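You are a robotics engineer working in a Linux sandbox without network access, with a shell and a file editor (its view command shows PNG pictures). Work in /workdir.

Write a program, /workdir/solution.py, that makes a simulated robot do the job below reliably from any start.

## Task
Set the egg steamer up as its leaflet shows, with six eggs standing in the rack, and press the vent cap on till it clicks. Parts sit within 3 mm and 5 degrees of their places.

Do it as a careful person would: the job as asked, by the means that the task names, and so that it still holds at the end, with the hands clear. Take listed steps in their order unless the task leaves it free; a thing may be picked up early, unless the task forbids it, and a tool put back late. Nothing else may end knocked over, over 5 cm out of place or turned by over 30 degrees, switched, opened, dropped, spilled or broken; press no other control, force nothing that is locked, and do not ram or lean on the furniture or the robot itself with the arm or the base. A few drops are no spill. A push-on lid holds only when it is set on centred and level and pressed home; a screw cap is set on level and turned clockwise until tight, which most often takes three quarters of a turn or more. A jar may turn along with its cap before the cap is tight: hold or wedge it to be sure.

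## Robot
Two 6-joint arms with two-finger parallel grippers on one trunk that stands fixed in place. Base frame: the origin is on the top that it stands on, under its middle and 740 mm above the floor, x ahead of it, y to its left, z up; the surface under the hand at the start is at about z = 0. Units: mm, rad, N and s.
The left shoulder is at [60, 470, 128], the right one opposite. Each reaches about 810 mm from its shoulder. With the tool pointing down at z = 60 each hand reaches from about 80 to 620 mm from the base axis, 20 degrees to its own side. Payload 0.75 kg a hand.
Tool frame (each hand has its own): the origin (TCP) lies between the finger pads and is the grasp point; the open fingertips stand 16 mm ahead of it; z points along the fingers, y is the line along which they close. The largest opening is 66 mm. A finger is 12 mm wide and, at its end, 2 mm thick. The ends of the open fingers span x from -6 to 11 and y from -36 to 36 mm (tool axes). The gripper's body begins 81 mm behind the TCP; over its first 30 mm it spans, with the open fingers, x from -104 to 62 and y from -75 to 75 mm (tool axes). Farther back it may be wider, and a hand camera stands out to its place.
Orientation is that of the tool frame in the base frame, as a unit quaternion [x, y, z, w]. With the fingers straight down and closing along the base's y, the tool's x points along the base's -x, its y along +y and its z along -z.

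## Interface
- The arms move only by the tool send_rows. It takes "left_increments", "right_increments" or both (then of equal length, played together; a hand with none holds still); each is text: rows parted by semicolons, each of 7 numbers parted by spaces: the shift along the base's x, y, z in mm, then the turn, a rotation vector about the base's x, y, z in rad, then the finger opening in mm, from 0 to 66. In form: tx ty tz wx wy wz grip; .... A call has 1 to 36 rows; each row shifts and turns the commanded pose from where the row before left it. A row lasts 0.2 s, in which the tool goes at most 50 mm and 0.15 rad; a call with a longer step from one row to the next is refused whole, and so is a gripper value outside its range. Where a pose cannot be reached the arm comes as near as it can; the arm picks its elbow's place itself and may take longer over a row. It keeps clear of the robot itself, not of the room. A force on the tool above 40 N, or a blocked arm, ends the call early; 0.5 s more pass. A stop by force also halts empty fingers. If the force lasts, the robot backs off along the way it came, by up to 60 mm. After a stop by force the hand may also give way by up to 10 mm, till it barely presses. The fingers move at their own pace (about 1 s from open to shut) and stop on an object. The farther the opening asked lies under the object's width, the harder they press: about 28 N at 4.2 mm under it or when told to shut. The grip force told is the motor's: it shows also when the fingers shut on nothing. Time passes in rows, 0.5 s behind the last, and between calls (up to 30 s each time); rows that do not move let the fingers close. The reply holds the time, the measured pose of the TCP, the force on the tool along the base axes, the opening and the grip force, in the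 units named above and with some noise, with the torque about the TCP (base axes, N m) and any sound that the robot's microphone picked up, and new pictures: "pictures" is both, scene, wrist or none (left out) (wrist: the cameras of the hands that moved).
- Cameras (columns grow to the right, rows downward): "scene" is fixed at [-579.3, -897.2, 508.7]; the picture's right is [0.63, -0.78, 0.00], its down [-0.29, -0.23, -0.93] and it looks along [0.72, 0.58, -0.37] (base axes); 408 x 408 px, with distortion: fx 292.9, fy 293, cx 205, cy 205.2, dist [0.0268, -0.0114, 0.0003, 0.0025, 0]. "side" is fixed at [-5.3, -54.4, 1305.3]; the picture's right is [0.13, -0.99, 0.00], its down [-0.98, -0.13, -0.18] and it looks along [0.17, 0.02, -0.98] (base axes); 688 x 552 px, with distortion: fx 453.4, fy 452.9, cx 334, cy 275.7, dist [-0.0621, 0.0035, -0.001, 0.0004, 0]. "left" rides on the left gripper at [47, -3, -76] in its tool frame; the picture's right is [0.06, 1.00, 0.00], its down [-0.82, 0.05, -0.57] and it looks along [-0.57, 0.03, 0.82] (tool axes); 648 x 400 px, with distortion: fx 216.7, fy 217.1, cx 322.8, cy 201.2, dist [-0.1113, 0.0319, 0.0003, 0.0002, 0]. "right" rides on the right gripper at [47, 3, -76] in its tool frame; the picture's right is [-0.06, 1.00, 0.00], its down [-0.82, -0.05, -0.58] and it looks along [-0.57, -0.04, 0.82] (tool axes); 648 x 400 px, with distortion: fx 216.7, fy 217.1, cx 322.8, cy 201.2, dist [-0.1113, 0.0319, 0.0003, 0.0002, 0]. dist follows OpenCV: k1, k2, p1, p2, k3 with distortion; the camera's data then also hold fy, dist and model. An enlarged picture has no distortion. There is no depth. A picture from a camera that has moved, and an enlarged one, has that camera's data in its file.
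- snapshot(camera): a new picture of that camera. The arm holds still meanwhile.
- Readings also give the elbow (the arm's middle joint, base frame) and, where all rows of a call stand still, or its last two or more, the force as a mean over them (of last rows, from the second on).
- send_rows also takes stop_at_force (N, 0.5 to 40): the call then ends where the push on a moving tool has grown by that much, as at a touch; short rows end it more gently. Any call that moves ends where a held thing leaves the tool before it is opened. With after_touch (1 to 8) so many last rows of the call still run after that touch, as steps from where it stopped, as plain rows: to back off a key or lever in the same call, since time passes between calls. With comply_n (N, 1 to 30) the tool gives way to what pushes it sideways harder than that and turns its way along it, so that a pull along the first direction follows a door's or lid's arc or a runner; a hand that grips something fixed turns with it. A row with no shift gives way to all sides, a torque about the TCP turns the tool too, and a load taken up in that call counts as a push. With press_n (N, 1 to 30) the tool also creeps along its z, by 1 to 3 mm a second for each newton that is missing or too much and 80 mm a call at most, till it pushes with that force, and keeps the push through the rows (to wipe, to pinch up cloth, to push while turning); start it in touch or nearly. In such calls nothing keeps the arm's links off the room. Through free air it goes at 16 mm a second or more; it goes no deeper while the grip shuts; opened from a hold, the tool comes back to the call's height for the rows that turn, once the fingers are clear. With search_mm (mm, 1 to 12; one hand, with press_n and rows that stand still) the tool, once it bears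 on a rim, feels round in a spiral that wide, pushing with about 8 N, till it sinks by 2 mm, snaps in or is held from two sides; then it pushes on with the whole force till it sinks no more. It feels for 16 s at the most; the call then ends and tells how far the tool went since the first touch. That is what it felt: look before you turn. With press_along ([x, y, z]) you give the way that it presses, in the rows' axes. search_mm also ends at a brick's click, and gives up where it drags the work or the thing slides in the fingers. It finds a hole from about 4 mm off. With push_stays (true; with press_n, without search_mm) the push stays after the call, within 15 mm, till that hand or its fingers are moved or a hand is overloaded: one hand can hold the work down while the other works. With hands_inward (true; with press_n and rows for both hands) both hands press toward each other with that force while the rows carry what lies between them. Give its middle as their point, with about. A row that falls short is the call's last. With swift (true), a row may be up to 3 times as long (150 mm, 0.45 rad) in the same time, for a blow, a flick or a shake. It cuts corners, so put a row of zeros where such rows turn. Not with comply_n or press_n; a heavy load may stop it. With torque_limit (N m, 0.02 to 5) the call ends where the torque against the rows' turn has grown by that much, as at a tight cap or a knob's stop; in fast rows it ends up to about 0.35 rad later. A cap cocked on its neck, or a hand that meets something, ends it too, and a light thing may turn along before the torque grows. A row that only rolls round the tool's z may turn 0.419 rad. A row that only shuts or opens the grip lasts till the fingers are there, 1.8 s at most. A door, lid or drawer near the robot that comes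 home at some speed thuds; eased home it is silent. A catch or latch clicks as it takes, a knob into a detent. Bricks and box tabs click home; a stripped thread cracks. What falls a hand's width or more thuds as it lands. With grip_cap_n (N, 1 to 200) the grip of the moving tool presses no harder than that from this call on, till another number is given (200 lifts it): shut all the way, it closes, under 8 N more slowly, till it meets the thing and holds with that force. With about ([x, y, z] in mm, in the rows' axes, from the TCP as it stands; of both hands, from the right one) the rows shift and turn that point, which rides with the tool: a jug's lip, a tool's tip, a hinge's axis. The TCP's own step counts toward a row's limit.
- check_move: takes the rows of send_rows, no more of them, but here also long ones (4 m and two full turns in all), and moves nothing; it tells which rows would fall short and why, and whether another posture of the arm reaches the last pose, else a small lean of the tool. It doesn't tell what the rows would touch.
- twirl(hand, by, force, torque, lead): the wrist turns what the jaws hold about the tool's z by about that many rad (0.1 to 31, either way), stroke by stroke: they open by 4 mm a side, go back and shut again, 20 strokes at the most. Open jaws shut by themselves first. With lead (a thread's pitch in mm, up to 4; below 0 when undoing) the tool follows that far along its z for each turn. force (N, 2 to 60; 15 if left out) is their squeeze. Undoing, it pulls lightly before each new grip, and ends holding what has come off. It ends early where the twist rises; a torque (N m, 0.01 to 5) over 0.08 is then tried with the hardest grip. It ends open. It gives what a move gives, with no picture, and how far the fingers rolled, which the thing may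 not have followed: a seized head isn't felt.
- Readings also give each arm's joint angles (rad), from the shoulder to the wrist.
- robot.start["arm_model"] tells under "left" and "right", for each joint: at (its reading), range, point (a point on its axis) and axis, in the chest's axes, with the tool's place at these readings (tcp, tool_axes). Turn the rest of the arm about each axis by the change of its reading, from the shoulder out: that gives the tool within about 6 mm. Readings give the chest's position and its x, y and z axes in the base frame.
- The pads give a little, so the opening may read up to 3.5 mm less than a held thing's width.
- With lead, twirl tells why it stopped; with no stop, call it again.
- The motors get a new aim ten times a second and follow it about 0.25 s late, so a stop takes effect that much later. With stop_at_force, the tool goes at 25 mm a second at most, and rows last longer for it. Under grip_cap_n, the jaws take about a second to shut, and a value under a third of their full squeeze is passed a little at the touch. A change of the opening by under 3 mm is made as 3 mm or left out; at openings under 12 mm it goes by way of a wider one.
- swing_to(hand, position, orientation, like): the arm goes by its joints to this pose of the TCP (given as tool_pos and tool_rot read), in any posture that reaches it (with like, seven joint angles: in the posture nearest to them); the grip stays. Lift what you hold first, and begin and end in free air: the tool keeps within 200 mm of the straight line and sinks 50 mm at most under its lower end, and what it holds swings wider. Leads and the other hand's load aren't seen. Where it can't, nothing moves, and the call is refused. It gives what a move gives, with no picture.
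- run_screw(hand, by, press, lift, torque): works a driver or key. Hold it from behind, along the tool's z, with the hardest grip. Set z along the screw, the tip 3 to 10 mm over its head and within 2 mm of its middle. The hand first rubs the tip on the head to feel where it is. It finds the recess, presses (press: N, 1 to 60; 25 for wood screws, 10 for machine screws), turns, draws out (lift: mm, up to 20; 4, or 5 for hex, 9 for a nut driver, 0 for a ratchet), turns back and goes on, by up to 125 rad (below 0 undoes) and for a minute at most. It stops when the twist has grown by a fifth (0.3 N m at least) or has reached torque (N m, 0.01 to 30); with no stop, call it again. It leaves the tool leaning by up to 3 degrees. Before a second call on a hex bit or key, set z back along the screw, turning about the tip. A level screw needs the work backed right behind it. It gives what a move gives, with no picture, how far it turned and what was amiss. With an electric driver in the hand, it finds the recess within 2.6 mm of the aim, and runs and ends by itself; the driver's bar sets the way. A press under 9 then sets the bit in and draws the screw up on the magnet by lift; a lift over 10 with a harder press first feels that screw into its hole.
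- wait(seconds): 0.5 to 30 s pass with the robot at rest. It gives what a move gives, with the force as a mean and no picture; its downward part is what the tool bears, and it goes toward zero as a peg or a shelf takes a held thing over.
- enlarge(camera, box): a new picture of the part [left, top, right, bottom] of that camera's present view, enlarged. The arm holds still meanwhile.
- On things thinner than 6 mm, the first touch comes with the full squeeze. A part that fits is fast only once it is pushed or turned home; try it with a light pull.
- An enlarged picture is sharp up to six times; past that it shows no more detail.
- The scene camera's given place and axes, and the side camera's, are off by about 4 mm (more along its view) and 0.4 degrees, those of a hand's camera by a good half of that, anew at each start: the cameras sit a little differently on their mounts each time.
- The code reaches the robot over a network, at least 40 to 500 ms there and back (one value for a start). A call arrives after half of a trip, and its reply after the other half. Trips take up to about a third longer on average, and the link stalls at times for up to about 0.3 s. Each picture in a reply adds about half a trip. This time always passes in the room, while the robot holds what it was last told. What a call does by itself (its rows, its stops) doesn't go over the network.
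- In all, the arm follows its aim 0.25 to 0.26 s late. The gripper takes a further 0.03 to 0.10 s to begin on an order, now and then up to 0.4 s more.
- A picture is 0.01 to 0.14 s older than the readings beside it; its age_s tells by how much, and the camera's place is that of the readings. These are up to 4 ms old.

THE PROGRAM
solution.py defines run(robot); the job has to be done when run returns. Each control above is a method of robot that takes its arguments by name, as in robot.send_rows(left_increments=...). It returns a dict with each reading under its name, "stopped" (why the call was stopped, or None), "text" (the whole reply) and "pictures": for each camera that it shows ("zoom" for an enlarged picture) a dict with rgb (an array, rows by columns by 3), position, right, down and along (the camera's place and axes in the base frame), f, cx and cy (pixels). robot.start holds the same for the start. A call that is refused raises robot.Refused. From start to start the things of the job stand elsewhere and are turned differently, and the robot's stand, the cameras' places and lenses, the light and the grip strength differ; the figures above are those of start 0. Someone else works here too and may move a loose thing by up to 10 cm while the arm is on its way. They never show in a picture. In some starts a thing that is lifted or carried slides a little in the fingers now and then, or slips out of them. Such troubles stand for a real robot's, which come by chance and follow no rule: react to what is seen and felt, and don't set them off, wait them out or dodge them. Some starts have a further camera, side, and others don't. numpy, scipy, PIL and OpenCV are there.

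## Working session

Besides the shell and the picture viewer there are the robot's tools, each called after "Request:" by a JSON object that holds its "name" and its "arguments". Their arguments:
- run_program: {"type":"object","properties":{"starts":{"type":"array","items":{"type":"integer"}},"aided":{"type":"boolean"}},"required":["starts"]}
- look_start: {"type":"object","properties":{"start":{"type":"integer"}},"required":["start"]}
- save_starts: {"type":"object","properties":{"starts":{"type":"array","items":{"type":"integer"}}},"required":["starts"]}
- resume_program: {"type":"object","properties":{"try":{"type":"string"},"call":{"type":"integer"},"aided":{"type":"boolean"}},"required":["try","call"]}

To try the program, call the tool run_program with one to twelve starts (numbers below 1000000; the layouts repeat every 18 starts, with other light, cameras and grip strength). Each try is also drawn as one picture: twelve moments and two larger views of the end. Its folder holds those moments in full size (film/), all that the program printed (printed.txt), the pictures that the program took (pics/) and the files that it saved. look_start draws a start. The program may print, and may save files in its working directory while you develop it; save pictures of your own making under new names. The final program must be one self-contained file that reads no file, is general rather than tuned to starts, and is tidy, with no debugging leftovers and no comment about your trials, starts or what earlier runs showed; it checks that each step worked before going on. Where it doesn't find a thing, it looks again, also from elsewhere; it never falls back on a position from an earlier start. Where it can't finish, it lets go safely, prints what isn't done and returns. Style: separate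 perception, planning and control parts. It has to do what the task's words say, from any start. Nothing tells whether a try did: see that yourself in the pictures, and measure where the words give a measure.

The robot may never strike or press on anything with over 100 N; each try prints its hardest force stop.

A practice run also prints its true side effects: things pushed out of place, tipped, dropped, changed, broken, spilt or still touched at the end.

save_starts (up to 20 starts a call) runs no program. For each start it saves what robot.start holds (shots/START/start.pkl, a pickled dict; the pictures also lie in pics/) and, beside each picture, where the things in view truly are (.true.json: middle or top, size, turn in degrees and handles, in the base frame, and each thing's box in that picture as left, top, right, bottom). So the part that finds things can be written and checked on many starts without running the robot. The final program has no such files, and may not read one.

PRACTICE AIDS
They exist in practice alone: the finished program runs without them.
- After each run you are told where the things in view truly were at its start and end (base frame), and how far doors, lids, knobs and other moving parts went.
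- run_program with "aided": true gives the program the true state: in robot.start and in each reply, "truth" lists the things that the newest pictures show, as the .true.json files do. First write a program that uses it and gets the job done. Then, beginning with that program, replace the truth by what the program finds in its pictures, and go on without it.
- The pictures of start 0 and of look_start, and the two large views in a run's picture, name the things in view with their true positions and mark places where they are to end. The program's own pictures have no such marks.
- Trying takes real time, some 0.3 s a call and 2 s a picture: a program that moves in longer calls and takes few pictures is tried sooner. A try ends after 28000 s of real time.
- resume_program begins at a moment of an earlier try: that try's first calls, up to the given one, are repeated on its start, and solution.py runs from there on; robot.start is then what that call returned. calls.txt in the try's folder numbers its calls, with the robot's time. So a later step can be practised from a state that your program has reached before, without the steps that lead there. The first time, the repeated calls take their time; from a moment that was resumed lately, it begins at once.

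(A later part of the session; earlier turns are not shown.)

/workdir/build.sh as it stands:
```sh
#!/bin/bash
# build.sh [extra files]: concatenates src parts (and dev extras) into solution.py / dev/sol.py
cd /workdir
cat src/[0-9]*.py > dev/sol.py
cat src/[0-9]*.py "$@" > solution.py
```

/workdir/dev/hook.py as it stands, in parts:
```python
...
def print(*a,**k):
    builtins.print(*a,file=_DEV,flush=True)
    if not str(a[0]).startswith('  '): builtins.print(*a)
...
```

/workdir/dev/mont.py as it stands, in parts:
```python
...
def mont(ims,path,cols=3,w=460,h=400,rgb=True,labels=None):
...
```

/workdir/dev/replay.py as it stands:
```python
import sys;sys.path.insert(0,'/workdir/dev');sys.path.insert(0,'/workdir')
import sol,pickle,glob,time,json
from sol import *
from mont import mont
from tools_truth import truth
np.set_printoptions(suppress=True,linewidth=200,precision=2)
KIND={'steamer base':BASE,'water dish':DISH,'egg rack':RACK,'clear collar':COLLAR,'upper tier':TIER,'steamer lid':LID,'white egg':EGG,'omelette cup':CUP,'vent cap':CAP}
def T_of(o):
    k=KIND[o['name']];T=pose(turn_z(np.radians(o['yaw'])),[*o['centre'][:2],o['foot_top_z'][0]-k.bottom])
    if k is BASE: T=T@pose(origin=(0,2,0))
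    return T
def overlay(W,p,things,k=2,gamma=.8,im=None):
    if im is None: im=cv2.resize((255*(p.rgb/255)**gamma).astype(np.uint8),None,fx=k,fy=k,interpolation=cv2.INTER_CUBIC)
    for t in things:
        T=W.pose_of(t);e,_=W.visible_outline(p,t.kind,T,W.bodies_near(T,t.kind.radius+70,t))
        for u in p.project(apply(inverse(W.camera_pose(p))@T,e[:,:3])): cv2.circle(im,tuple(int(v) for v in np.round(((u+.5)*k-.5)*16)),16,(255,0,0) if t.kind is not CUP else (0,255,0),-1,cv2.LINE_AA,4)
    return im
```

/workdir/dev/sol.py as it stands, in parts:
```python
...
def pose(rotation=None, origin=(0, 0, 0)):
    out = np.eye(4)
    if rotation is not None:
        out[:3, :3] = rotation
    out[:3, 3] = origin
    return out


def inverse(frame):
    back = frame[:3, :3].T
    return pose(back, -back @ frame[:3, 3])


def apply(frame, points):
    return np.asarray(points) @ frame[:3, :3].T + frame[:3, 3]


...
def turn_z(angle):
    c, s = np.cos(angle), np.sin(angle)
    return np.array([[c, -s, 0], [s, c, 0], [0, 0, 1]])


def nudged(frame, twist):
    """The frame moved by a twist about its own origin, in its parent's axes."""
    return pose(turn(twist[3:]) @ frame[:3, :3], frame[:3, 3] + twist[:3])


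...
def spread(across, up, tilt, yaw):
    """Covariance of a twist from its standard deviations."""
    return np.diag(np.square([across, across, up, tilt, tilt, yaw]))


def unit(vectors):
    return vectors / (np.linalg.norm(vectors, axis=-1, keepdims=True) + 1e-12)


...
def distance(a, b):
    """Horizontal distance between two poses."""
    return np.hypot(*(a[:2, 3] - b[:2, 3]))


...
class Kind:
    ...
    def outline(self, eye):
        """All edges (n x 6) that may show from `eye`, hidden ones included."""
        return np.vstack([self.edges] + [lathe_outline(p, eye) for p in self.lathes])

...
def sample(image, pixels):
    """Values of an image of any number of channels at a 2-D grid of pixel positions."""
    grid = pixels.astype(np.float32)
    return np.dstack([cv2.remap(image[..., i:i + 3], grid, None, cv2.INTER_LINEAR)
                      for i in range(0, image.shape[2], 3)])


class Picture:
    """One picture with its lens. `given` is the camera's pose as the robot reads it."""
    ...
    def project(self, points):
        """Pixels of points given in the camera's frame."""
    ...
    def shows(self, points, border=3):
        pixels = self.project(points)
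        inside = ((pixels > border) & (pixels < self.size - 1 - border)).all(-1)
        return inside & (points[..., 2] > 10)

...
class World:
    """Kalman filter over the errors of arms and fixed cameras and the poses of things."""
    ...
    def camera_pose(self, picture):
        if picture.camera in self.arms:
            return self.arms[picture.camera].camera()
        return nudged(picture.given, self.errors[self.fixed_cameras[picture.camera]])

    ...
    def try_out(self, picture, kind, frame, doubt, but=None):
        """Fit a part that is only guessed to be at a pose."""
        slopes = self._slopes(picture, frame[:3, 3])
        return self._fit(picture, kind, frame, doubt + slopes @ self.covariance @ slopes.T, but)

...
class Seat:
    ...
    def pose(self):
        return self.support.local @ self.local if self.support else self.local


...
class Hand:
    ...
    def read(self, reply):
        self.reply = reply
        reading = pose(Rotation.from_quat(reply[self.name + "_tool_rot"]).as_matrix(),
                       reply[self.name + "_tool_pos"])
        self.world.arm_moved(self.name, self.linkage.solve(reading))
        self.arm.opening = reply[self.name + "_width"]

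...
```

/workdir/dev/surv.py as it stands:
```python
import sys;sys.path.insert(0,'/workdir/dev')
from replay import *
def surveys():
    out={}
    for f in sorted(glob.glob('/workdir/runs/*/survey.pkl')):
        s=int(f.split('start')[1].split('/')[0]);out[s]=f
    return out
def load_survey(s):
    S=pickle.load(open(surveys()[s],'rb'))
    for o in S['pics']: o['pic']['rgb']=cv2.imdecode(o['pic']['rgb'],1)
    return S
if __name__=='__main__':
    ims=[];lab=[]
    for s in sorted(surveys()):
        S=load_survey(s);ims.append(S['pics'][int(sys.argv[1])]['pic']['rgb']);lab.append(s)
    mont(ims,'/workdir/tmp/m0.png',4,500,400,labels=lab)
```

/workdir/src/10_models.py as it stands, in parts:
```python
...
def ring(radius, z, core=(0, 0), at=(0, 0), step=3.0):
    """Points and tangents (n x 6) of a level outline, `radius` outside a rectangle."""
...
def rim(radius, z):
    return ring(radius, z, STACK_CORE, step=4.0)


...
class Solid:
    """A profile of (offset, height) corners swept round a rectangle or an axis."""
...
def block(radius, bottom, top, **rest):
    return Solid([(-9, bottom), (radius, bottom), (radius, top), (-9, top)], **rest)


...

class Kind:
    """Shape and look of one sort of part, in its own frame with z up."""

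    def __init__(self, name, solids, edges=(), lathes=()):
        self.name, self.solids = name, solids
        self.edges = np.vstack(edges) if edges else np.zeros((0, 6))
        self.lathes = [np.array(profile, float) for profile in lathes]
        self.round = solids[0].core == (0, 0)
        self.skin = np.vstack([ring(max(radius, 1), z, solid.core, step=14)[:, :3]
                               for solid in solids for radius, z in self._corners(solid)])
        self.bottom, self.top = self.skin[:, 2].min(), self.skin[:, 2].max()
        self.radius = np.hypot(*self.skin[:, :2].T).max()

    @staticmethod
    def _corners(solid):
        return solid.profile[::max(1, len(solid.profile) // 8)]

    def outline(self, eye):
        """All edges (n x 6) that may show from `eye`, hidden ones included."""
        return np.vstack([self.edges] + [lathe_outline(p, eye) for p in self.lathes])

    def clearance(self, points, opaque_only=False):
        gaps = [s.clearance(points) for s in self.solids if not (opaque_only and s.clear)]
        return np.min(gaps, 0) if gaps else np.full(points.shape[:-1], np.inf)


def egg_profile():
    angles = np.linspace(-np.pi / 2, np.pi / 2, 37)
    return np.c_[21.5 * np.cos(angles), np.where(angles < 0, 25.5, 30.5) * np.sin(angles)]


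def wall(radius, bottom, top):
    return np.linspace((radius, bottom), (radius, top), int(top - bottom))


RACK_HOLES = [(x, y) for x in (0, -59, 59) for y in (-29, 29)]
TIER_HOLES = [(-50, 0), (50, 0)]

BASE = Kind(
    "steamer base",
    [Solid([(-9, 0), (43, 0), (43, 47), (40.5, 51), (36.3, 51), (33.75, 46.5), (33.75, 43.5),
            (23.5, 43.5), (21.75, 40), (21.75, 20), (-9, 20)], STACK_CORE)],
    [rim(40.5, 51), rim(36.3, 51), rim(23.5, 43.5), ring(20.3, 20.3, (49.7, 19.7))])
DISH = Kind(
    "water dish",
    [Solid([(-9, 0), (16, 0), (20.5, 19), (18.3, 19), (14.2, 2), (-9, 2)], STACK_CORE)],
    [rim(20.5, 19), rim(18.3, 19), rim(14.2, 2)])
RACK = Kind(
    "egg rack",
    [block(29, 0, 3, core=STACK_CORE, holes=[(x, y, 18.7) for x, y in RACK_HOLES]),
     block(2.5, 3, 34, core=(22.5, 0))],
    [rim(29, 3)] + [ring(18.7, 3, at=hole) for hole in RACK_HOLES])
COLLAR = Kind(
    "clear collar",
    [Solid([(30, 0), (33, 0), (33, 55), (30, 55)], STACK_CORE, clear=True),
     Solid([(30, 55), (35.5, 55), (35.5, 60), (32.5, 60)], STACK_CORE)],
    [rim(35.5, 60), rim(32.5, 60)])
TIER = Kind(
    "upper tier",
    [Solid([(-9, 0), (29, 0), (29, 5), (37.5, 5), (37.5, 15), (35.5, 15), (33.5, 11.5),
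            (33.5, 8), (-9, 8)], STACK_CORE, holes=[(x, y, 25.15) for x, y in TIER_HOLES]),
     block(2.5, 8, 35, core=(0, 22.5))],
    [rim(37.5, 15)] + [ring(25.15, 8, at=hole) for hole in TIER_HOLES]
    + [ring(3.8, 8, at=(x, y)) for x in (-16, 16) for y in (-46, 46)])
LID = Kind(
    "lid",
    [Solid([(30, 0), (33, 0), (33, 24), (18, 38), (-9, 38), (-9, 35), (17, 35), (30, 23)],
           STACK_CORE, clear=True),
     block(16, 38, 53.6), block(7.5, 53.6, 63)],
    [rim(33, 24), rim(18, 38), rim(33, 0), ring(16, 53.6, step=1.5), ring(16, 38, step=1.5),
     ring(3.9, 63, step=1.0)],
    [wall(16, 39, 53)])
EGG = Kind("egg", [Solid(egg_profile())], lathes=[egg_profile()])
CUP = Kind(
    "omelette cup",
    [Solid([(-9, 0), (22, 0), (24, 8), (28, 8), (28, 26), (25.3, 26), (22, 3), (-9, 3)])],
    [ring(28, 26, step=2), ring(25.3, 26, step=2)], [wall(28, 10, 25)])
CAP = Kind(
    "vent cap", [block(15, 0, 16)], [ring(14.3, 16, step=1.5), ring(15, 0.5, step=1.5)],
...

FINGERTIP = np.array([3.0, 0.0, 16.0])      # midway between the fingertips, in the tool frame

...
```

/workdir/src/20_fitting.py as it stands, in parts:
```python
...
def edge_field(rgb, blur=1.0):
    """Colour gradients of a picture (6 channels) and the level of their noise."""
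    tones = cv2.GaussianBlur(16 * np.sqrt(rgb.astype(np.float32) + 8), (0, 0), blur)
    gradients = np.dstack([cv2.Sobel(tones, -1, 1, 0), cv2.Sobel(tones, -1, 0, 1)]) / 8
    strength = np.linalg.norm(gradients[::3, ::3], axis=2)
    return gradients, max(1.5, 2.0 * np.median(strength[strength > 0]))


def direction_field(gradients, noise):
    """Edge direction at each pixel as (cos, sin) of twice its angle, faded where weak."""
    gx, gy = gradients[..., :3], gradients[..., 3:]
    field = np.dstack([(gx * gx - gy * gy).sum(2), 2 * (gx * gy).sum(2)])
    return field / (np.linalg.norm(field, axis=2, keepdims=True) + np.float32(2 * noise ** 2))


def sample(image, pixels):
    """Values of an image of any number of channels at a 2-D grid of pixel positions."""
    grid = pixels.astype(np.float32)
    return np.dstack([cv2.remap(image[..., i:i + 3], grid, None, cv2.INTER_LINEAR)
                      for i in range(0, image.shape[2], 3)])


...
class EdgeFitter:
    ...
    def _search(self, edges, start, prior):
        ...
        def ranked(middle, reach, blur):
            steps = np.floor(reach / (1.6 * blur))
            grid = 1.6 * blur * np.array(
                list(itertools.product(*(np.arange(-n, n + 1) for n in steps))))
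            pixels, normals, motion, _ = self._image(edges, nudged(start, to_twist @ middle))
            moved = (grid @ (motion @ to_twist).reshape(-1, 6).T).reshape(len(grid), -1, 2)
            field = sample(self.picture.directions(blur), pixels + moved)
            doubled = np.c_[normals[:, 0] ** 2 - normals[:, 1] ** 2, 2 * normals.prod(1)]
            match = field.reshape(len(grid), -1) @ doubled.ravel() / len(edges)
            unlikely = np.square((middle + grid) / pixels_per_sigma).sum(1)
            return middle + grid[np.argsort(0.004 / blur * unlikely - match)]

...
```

View /workdir/tmp/m0.png

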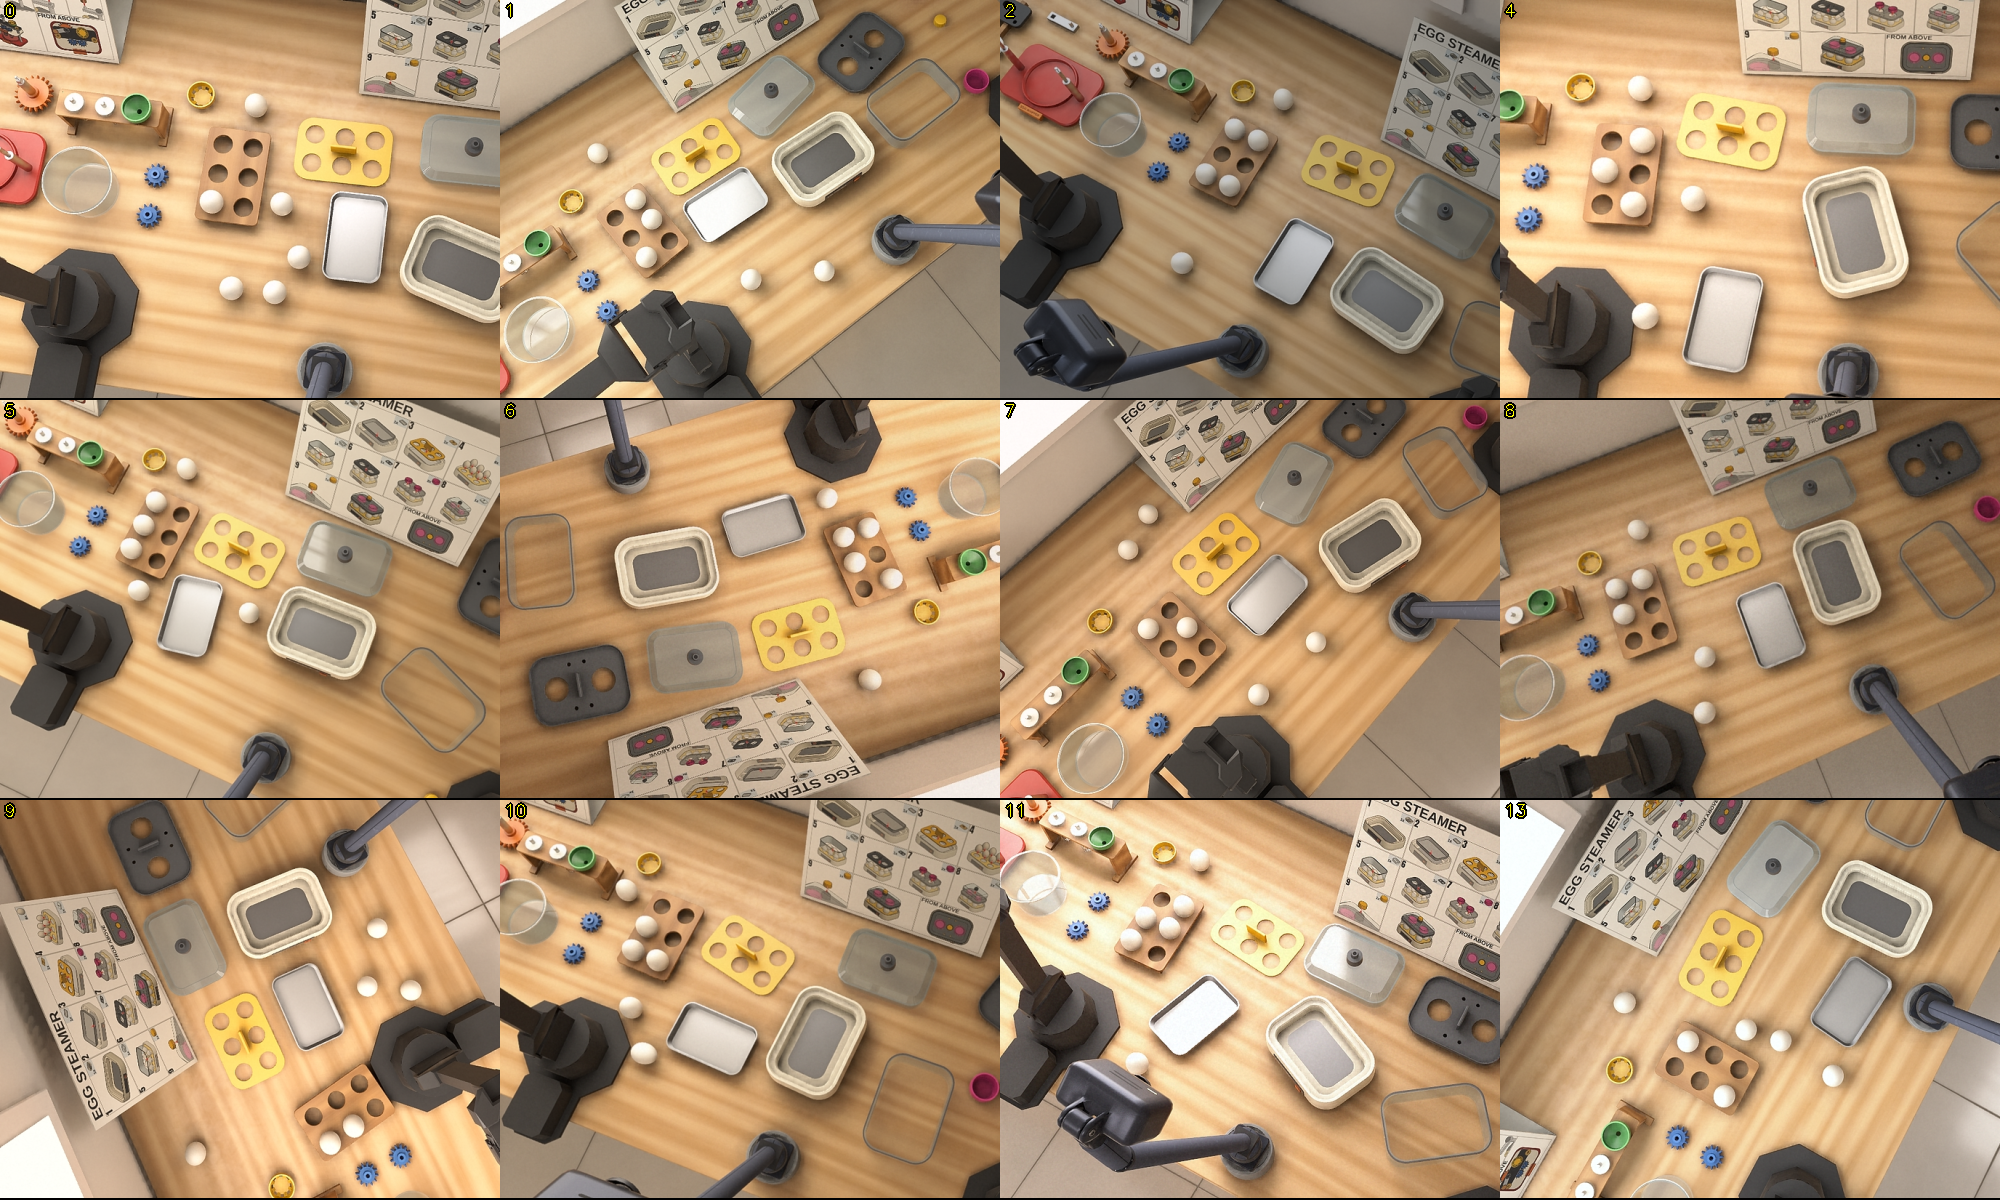

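```bash
cd /workdir && python3 - <<'EOF'
import re
s=open('src/10_models.py').read()
old=s[s.index("class Kind:"):s.index("    @staticmethod\n    def _corners")]
new='''class Kind:
    """Shape and look of one sort of part, in its own frame with z up."""

    def __init__(self, name, solids, edges=(), lathes=(), count=1):
        self.name, self.solids, self.count = name, solids, count
        self.edges = np.vstack(edges) if edges else np.zeros((0, 6))
        self.lathes = [np.array(profile, float) for profile in lathes]
        self.round = solids[0].core == (0, 0)
        self.skin = np.vstack([ring(max(radius, 1), z, solid.core, step=14)[:, :3]
                               for solid in solids for radius, z in self._corners(solid)])
        self.bottom, self.top = self.skin[:, 2].min(), self.skin[:, 2].max()
        self.radius = np.hypot(*self.skin[:, :2].T).max()

'''
s=s.replace(old,new)
old=s[s.index("BASE = Kind("):s.index("FINGERTIP =")]
new='''BASE = Kind(
    "steamer base",
    [Solid([(-9, 0), (43, 0), (43, 47), (40.5, 51), (36.3, 51), (33.75, 46.5), (33.75, 43),
            (23.7, 43), (22, 40), (22, 20), (-9, 20)], STACK_CORE)],
    [rim(40.5, 51), rim(36.3, 51), rim(23.7, 43), ring(20.3, 20.3, (49.7, 19.7))])
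DISH = Kind(
    "water dish",
    [Solid([(-9, 0), (16, 0), (20.5, 19), (18.3, 19), (14.2, 2), (-9, 2)], STACK_CORE)],
    [rim(20.5, 19), rim(18.3, 19), rim(14.2, 2.2)])
RACK = Kind(
    "egg rack",
    [block(29, 0, 3, core=STACK_CORE, holes=[(x, y, 18.7) for x, y in RACK_HOLES]),
     block(2.5, 3, 34, core=(22.5, 0))],
    [rim(29, 3)] + [ring(18.7, 3, at=hole) for hole in RACK_HOLES])
COLLAR = Kind(
    "clear collar",
    [Solid([(30, 0), (32.8, 0), (32.8, 60), (30, 60)], STACK_CORE, clear=True),
     Solid([(32.8, 54.5), (35.3, 54.5), (35.3, 60), (32.8, 60)], STACK_CORE)],
    [rim(35.3, 60), rim(32.8, 60), rim(32.8, 54.5), rim(35.3, 54.5)])
TIER = Kind(
    "upper tier",
    [Solid([(-9, 0), (29, 0), (29, 5), (37.5, 5), (37.5, 15), (35.7, 15), (33.6, 12),
            (33.6, 8), (-9, 8)], STACK_CORE, holes=[(x, y, 25) for x, y in TIER_HOLES]),
     block(2.5, 8, 35, core=(0, 22.5))],
    [rim(37.5, 15)] + [ring(25, 8, at=hole) for hole in TIER_HOLES]
    + [ring(3.8, 8, at=(x, y)) for x in (-16, 16) for y in (-46, 46)])
LID = Kind(
    "lid",
    [Solid([(30, 0), (33, 0), (33, 24), (18, 38), (-9, 38), (-9, 35), (17, 35), (30, 23)],
           STACK_CORE, clear=True),
     Solid([(-9, 38), (17, 38), (16, 53.7), (8, 53.7), (8, 59), (6, 63), (-9, 63)])],
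    [rim(33, 23.8), rim(18, 38), ring(16, 53.7, step=1.5), ring(17, 38, step=1.5),
     ring(4, 63, step=1.0)])
EGG = Kind("egg", [Solid(egg_profile())], lathes=[egg_profile()], count=6)
CUP = Kind(
    "omelette cup",
    [Solid([(-9, 0), (22, 0), (24, 8), (28, 8), (28, 26), (25.3, 26), (20, 3), (-9, 3)])],
    [ring(28, 26, step=2), ring(25.3, 26, step=2)], [wall(28, 10, 25)], count=2)
CAP = Kind(
    "vent cap", [block(15, 0, 16)], [ring(14.3, 16, step=1.5), ring(15, 0.5, step=1.5)],
    [wall(15, 1, 15)])
PARTS = (BASE, DISH, RACK, EGG, COLLAR, TIER, CUP, LID, CAP)

'''
s=s.replace(old,new)
open('src/10_models.py','w').write(s)
EOF
./build.sh; cat > tmp/c1.py <<'EOF'
import sys;sys.path.insert(0,'/workdir/dev')
from surv import *
SW={BASE:[(x,y,20.3) for x in(-45,0,45) for y in(-20,0,20)],DISH:[(x,y,2) for x in(-50,0,50) for y in(-25,0,25)],RACK:[(x,y,3) for x in(-30,30) for y in(-50,-29,29,50)],
TIER:[(x,y,8) for x in(-80,-50,50,80) for y in(-45,45)],LID:[(x,y,38) for x in(-60,-35,35,60) for y in(-30,30)],COLLAR:[(x,y,0) for x in(-40,0,40) for y in(-20,20)],
EGG:ring(10,5)[:,:3],CUP:ring(15,20)[:,:3],CAP:ring(8,16)[:,:3]}
R={}
for s in sorted(surveys()):
    S=load_survey(s)
    for o in S['truth']:
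        if o['name'] not in KIND: continue
        k=KIND[o['name']];T=T_of(o)
        for P in S['pics'][1:5]:
            p=Picture('side',P['pic']);c=apply(inverse(p.given)@T,np.array(SW[k],float))
            if p.shows(c,20).all():
                v=np.median(sample(p.rgb.astype(np.float32),p.project(c)[None])[0],0);m=np.median(p.rgb.reshape(-1,3),0)
                h=cv2.cvtColor(np.float32(v/255)[None,None],cv2.COLOR_RGB2HSV)[0,0]
                R.setdefault(k.name,[]).append([np.log(v[0]/v[1]),np.log(v[2]/v[1]),v.max()/m.max(),h[0],h[1]]);break
for k,v in R.items():
    v=np.array(v);print(k,len(v));print(np.percentile(v,[0,10,50,90,100],axis=0).T.ravel())
EOF
python3 tmp/c1.py
```

```text
steamer base 12
[ -0.01   0.03   0.05   0.09   0.09  -0.09  -0.09  -0.06  -0.01   0.01   0.62   0.66   0.87   1.06   1.18   7.84  25.8   29.82  37.28 215.42   0.02   0.05   0.1    0.16   0.17]
water dish 12
[ -0.01  -0.01   0.04   0.07   0.08  -0.08  -0.08  -0.05   0.     0.01   1.06   1.11   1.31   1.48   1.53  22.26  25.87  31.06 178.87 218.97   0.01   0.02   0.09   0.13   0.15]
egg rack 12
[-0.01  0.04  0.09  0.16  0.17 -0.75 -0.73 -0.53 -0.44 -0.16  1.19  1.22  1.43  1.53  1.65 43.25 44.86 49.69 54.25 63.9   0.14  0.39  0.47  0.58  0.6 ]
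clear collar 12
[ 0.2   0.23  0.26  0.3   0.31 -0.46 -0.45 -0.42 -0.35 -0.33  1.11  1.12  1.19  1.29  1.31 29.83 30.25 31.58 32.91 33.61  0.41  0.45  0.5   0.53  0.53]
upper tier 12
[ -0.03   0.     0.05   0.07   0.07  -0.07  -0.07  -0.05   0.     0.03   0.47   0.5    0.56   0.6    0.64  13.    22.64  30.46 195.15 331.13   0.01   0.04   0.1    0.12   0.13]
omelette cup 24
[  0.08   1.24   1.35   1.41   1.48  -0.05   0.54   0.67   0.73   0.81   0.34   0.56   0.66   0.78   0.87  22.75 336.79 339.98 342.54 343.37   0.07   0.71   0.74   0.76   0.77]
lid 12
[ 0.01  0.03  0.07  0.1   0.1  -0.17 -0.15 -0.12 -0.06 -0.05  0.95  0.95  1.05  1.2   1.22 32.03 35.   36.48 44.89 46.66  0.06  0.08  0.18  0.21  0.23]
egg 72
[ -0.01  -0.     0.04   0.08   0.12  -0.16  -0.13  -0.09  -0.02  -0.     1.15   1.2    1.3    1.46   1.58  31.79  33.53  38.88  60.41 162.12   0.     0.03   0.11   0.19   0.25]
vent cap 12
[ 0.06  0.21  0.29  0.34  0.34 -1.51 -1.45 -1.35 -1.03 -0.05  0.41  1.15  1.27  1.4   1.41 26.84 38.88 40.52 43.2  43.9   0.11  0.71  0.81  0.83  0.84]
```

```bash
cd /workdir && cat > src/22_finding.py <<'EOF'
# =============================================================================
# Perception: searching a picture
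# =============================================================================

TABLE = np.array([(-90.0, -840.0), (720.0, 840.0)])     # corners of the area that is searched

# Bounds on log(red / green) and log(blue / green) for the small parts.
COLOURS = {EGG: ((-0.15, 0.2), (-0.3, 0.15)), CUP: ((0.5, 4), (0.1, 3)),
           CAP: ((-0.1, 0.55), (-4, -0.6))}


def doubled(normals):
    """Directions as (cos, sin) of twice their angle, which makes their sign immaterial."""
    return np.c_[normals[:, 0] ** 2 - normals[:, 1] ** 2, 2 * normals.prod(1)]


class Finder:
    """Finds likely places of level parts in a picture, redrawn as seen from above."""

    CELL, BORDER = 3.0, 50      # size of a cell of the map; blank cells round it

    def __init__(self, picture, camera_pose):
        self.picture, self.to_camera = picture, inverse(camera_pose)
        self.eye = camera_pose[:3, 3]
        grid = self._grid(*TABLE, 20, 0)
        steep = np.linalg.norm(grid - self.eye, axis=2) < 1.7 * self.eye[2]
        shown = grid[picture.shows(apply(self.to_camera, grid)) & steep][:, :2]
        self.low, self.high = ((shown.min(0), shown.max(0) + 20) if len(shown)
                               else (TABLE[0], TABLE[0] + 20))

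    @staticmethod
    def _grid(low, high, step, z):
        x, y = np.meshgrid(*(np.arange(a, b, step) for a, b in zip(low, high)))
        return np.dstack([x, y, np.full(x.shape, z)])

    def _from_above(self, z):
        """The picture's colours on a level plane in half cells, and where they are known."""
        points = apply(self.to_camera, self._grid(self.low, self.high, self.CELL / 2, z))
        known = cv2.erode(np.uint8(self.picture.shows(points)), np.ones((7, 7)))
        return sample(self.picture.rgb, self.picture.project(points)) * known[..., None], known

    def _directions(self, z):
        colours, known = self._from_above(z)
        field = direction_field(*edge_field(colours)) * cv2.erode(known, np.ones((9, 9)))[..., None]
        field = cv2.GaussianBlur(field, (0, 0), 1.7)[::2, ::2]
        return np.pad(field, ((self.BORDER,) * 2, (self.BORDER,) * 2, (0, 0)))

    def _template(self, kind, frame, z):
        """Cell offsets and directions of a part's outline, cast onto a level plane."""
        edges = kind.outline(apply(inverse(frame), self.eye))
        edges = edges[::len(edges) // 70 + 1]
        rays = apply(frame, np.stack([edges[:, :3], edges[:, :3] + 0.1 * edges[:, 3:]])) - self.eye
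        flat = self.eye[:2] + rays[..., :2] * (z - self.eye[2]) / rays[..., 2:]
        offsets = np.round((flat[0] - frame[:2, 3]) / self.CELL).astype(int)
        return (np.clip(offsets, -self.BORDER, self.BORDER),
                -doubled(unit(flat[1] - flat[0])).astype(np.float32) / len(edges))

    def places(self, kind, height, most):
        """The poses that match best for a part whose origin is at `height`, best first."""
        z = height + (np.median(kind.edges[:, 2]) if len(kind.edges) else 0)
        field = self._directions(z)
        shape = np.array(field.shape[:2]) - 2 * self.BORDER
        yaws = [0.0] if kind.round else np.arange(30) * np.pi / 30
        match = np.zeros((len(yaws), *shape), np.float32)
        patch = int((0.2 if kind.round else 0.45) * (self.eye[2] - z) / self.CELL)
        for row, column in itertools.product(*(range(0, n, patch) for n in shape)):
            size = np.minimum(patch, shape - (row, column))
            middle = self.low + self.CELL * (np.array([column, row]) + size[::-1] / 2)
            windows = np.lib.stride_tricks.sliding_window_view(field, size, (0, 1))
            for layer, yaw in zip(match, yaws):
                offsets, directions = self._template(kind, pose(turn_z(yaw), (*middle, height)), z)
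                columns, rows = (offsets + (column, row) + self.BORDER).T
                layer[row:row + size[0], column:column + size[1]] = np.tensordot(
                    directions, windows[rows, columns], 2)
        best = match.max(0)
        peaks = np.argwhere((best == cv2.dilate(best, np.ones((11, 11)))) & (best > 0.06))
        frames = (pose(turn_z(yaws[match[:, row, column].argmax()]),
                       (*(self.low + self.CELL * np.array([column, row])), height))
                  for row, column in peaks[np.argsort(-best[tuple(peaks.T)])][:40 * most])
        return list(itertools.islice((f for f in frames if self.has_colour(kind, f)), most))

    def has_colour(self, kind, frame):
        """Whether the middle of a small part, were it at this pose, has the part's colour."""
        if kind not in COLOURS:
            return True
        points = frame[:3, 3] + ring(0.55 * kind.radius, max(0, kind.top + kind.bottom - 6))[:, :3]
        points = apply(self.to_camera, points)
        tones = np.log(sample(self.picture.rgb, self.picture.project(points)[None])[0] + 4.0)
        ratios = tones[:, ::2] - tones[:, 1:2]
        low, high = np.transpose(COLOURS[kind])
        fitting = ((ratios > low) & (ratios < high)).all(1) & self.picture.shows(points)
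        if kind is EGG:
            fitting &= tones[:, 1] > np.log(0.8 * np.median(self.picture.rgb[::9, ::9, 1]) + 4)
        return fitting.mean() > 0.7


EOF
sed -i 's/            doubled = np.c_\[normals\[:, 0\] \*\* 2 - normals\[:, 1\] \*\* 2, 2 \* normals.prod(1)\]//; s/@ doubled.ravel() \/ len(edges)/@ doubled(normals).ravel() \/ len(edges)/' src/20_fitting.py
python3 - <<'EOF'
s=open('/workdir/src/20_fitting.py').read()
s=s.replace("pixels + moved)\n\n","pixels + moved)\n")
d='''def doubled(normals):
    """Directions as (cos, sin) of twice their angle, which makes their sign immaterial."""
    return np.c_[normals[:, 0] ** 2 - normals[:, 1] ** 2, 2 * normals.prod(1)]


'''
s=s.replace("def sample(",d+"def sample(")
open('/workdir/src/20_fitting.py','w').write(s)
t=open('/workdir/src/22_finding.py').read().replace(d,'');open('/workdir/src/22_finding.py','w').write(t)
EOF
./build.sh; cat > tmp/d1.py <<'EOF'
import sys;sys.path.insert(0,'/workdir/dev')
from surv import *
from multiprocessing import Pool
def one(s):
    S=load_survey(s);W=World(S['start']);out=[];t0=time.process_time()
    tr=[(KIND[o['name']],T_of(o)) for o in S['truth'] if o['name'] in KIND]
    for i,P in enumerate(S['pics'][1:5]):
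        p=Picture('side',P['pic']);F=Finder(p,W.camera_pose(p))
        for k in PARTS:
            for rank,T in enumerate(F.places(k,29.5 if k is EGG else 0,10 if k is EGG else 3)):
                f=W.try_out(p,k,T,spread(3,4 if k is EGG else .5,.002,.04))
                if f is None: continue
                T=nudged(T,f.twist);near=min(tr,key=lambda t:distance(t[1],T));d=distance(near[1],T)
                ok=near[0] is k and d<20
                out.append((s,i,k.name,rank,ok,f.score,f.seen,T[:3,3],near[0].name,d))
    return out,time.process_time()-t0,[(k.name,T[:3,3]) for k,T in tr]
if __name__=='__main__':
    R=Pool(2).map(one,sorted(surveys()));pickle.dump(R,open('/workdir/tmp/d1.pkl','wb'))
    print([round(r[1]) for r in R])
    for k in PARTS:
        best=[]
        for o,_,tr in R:
            for n,x in tr:
                if n==k.name: best.append(max([(e[5],e[0]) for e in o if e[2]==n and e[4] and np.hypot(*(e[7]-x)[:2])<20 and e[6]>.5]+[(0,o[0][0])]))
        print(k.name,'true best:',' '.join('%.2f(%d)'%b for b in sorted(best)[:6]),'ranks',np.bincount([e[3] for o,_,_ in R for e in o if e[2]==k.name and e[4]]))
        for e in sorted([e for o,_,_ in R for e in o if e[2]==k.name and not e[4] and e[6]>.5],key=lambda e:-e[5])[:5]: print('     false s%d t%d %.2f seen %.2f'%(e[0],e[1],e[5],e[6]),e[7].round(),e[8],round(e[9]))
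EOF
OMP_NUM_THREADS=1 python3 tmp/d1.py
```

```text
[44, 51, 53, 39, 49, 50, 50, 50, 45, 52, 50, 51]
steamer base true best: 0.65(9) 0.66(13) 0.66(8) 0.67(11) 0.68(7) 0.71(4) ranks [40  3  1]
     false s5 t0 0.44 seen 1.00 [ 245. -267.  -19.] clear collar 8
     false s0 t3 0.43 seen 1.00 [291. 659.  12.] egg 405
     false s11 t0 0.42 seen 1.00 [ 416. -248.    4.] upper tier 30
     false s5 t2 0.40 seen 1.00 [ 246. -270.  -27.] clear collar 10
     false s1 t0 0.40 seen 1.00 [ 240. -239.  -12.] clear collar 19
water dish true best: 0.68(4) 0.72(10) 0.72(7) 0.73(5) 0.74(13) 0.75(6) ranks [35  1  7]
     false s1 t3 0.61 seen 0.99 [248.  13.  17.] steamer base 9
     false s1 t2 0.61 seen 0.99 [249.  14.  13.] steamer base 10
     false s7 t2 0.59 seen 0.99 [178. -63.  19.] steamer base 4
     false s10 t0 0.58 seen 1.00 [244.   8. -34.] steamer base 2
     false s5 t0 0.57 seen 1.00 [281.  -5. -22.] steamer base 8
egg rack true best: 0.69(11) 0.74(4) 0.78(6) 0.80(1) 0.80(0) 0.83(9) ranks [35  3  1]
     false s0 t1 0.68 seen 1.00 [345. 222.   3.] egg 72
     false s0 t3 0.68 seen 1.00 [345. 222.   3.] egg 72
     false s0 t2 0.67 seen 1.00 [345. 222.   4.] egg 71
     false s9 t3 0.63 seen 0.99 [258. 490.   7.] egg 28
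     false s9 t2 0.61 seen 0.99 [258. 490.   7.] egg 28
egg true best: 0.00(11) 0.63(11) 0.69(10) 0.75(10) 0.75(11) 0.77(10) ranks [36 31 31 28 25 23  3  3]
     false s2 t3 0.65 seen 1.00 [452. 454.   4.] egg 191
     false s1 t2 0.62 seen 0.77 [454. 682.  25.] egg 287
     false s2 t2 0.61 seen 1.00 [452. 454.   5.] egg 190
     false s7 t0 0.61 seen 1.00 [ 646. -229.   55.] vent cap 186
     false s6 t0 0.60 seen 0.66 [182. 187.  32.] water dish 67
clear collar true best: 0.75(10) 0.75(7) 0.75(0) 0.76(2) 0.78(8) 0.80(11) ranks [19 11  1]
     false s2 t0 0.64 seen 0.77 [ 224. -210.   14.] steamer base 10
     false s11 t0 0.63 seen 0.79 [ 420. -245.    2.] upper tier 26
     false s10 t0 0.63 seen 0.77 [239.  -1.   8.] steamer base 9
     false s6 t0 0.63 seen 0.93 [ 418. -223.   -3.] upper tier 10
     false s2 t0 0.62 seen 0.82 [ 429. -450.    1.] upper tier 19
upper tier true best: 0.75(8) 0.77(10) 0.77(0) 0.81(5) 0.81(4) 0.81(6) ranks [29  0  2]
     false s7 t0 0.47 seen 1.00 [ 175. -327.   19.] clear collar 20
     false s10 t0 0.46 seen 1.00 [ 180. -212.   17.] clear collar 2
     false s1 t0 0.46 seen 1.00 [ 250. -256.   -6.] clear collar 37
     false s7 t3 0.46 seen 0.55 [636. 700.   1.] egg 379
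     false s9 t0 0.45 seen 1.00 [ 121. -225.    8.] clear collar 16
omelette cup true best: 0.00(2) 0.00(11) 0.68(10) 0.70(8) 0.72(5) 0.73(7) ranks [27 19]
lid true best: 0.61(8) 0.70(9) 0.71(10) 0.72(6) 0.74(5) 0.75(1) ranks [26  9  6]
     false s4 t2 0.45 seen 0.94 [241.  -2.  -3.] steamer base 4
     false s0 t0 0.44 seen 0.94 [ 215. -233.  -21.] steamer base 7
     false s9 t1 0.44 seen 0.95 [195.  42.  10.] steamer base 13
     false s13 t2 0.44 seen 0.95 [ 196. -135.    7.] steamer base 9
     false s13 t2 0.44 seen 0.95 [ 196. -135.    7.] steamer base 9
vent cap true best: 0.00(0) 0.72(8) 0.78(10) 0.78(4) 0.79(13) 0.80(6) ranks [22  1]
     false s2 t0 0.63 seen 0.82 [469.  12.  14.] egg rack 24
     false s6 t2 0.62 seen 0.82 [496. 511.   8.] egg 104
     false s9 t3 0.61 seen 0.81 [353. 320.  17.] egg rack 62
     false s9 t1 0.61 seen 0.82 [350. 263.  16.] egg rack 34
     false s13 t3 0.61 seen 0.82 [396. 121.   4.] egg rack 33
```

```bash
cd /workdir && python3 - <<'EOF'
import sys;sys.path.insert(0,'/workdir/dev')
from surv import *
S=load_survey(0);T=load_survey(9)
mont([o['pic']['rgb'] for o in S['pics'][5:]]+[o['pic']['rgb'] for o in T['pics'][5:9]],'/workdir/tmp/m0.png',4,480,300)
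EOF
```

```text
(no output)
```

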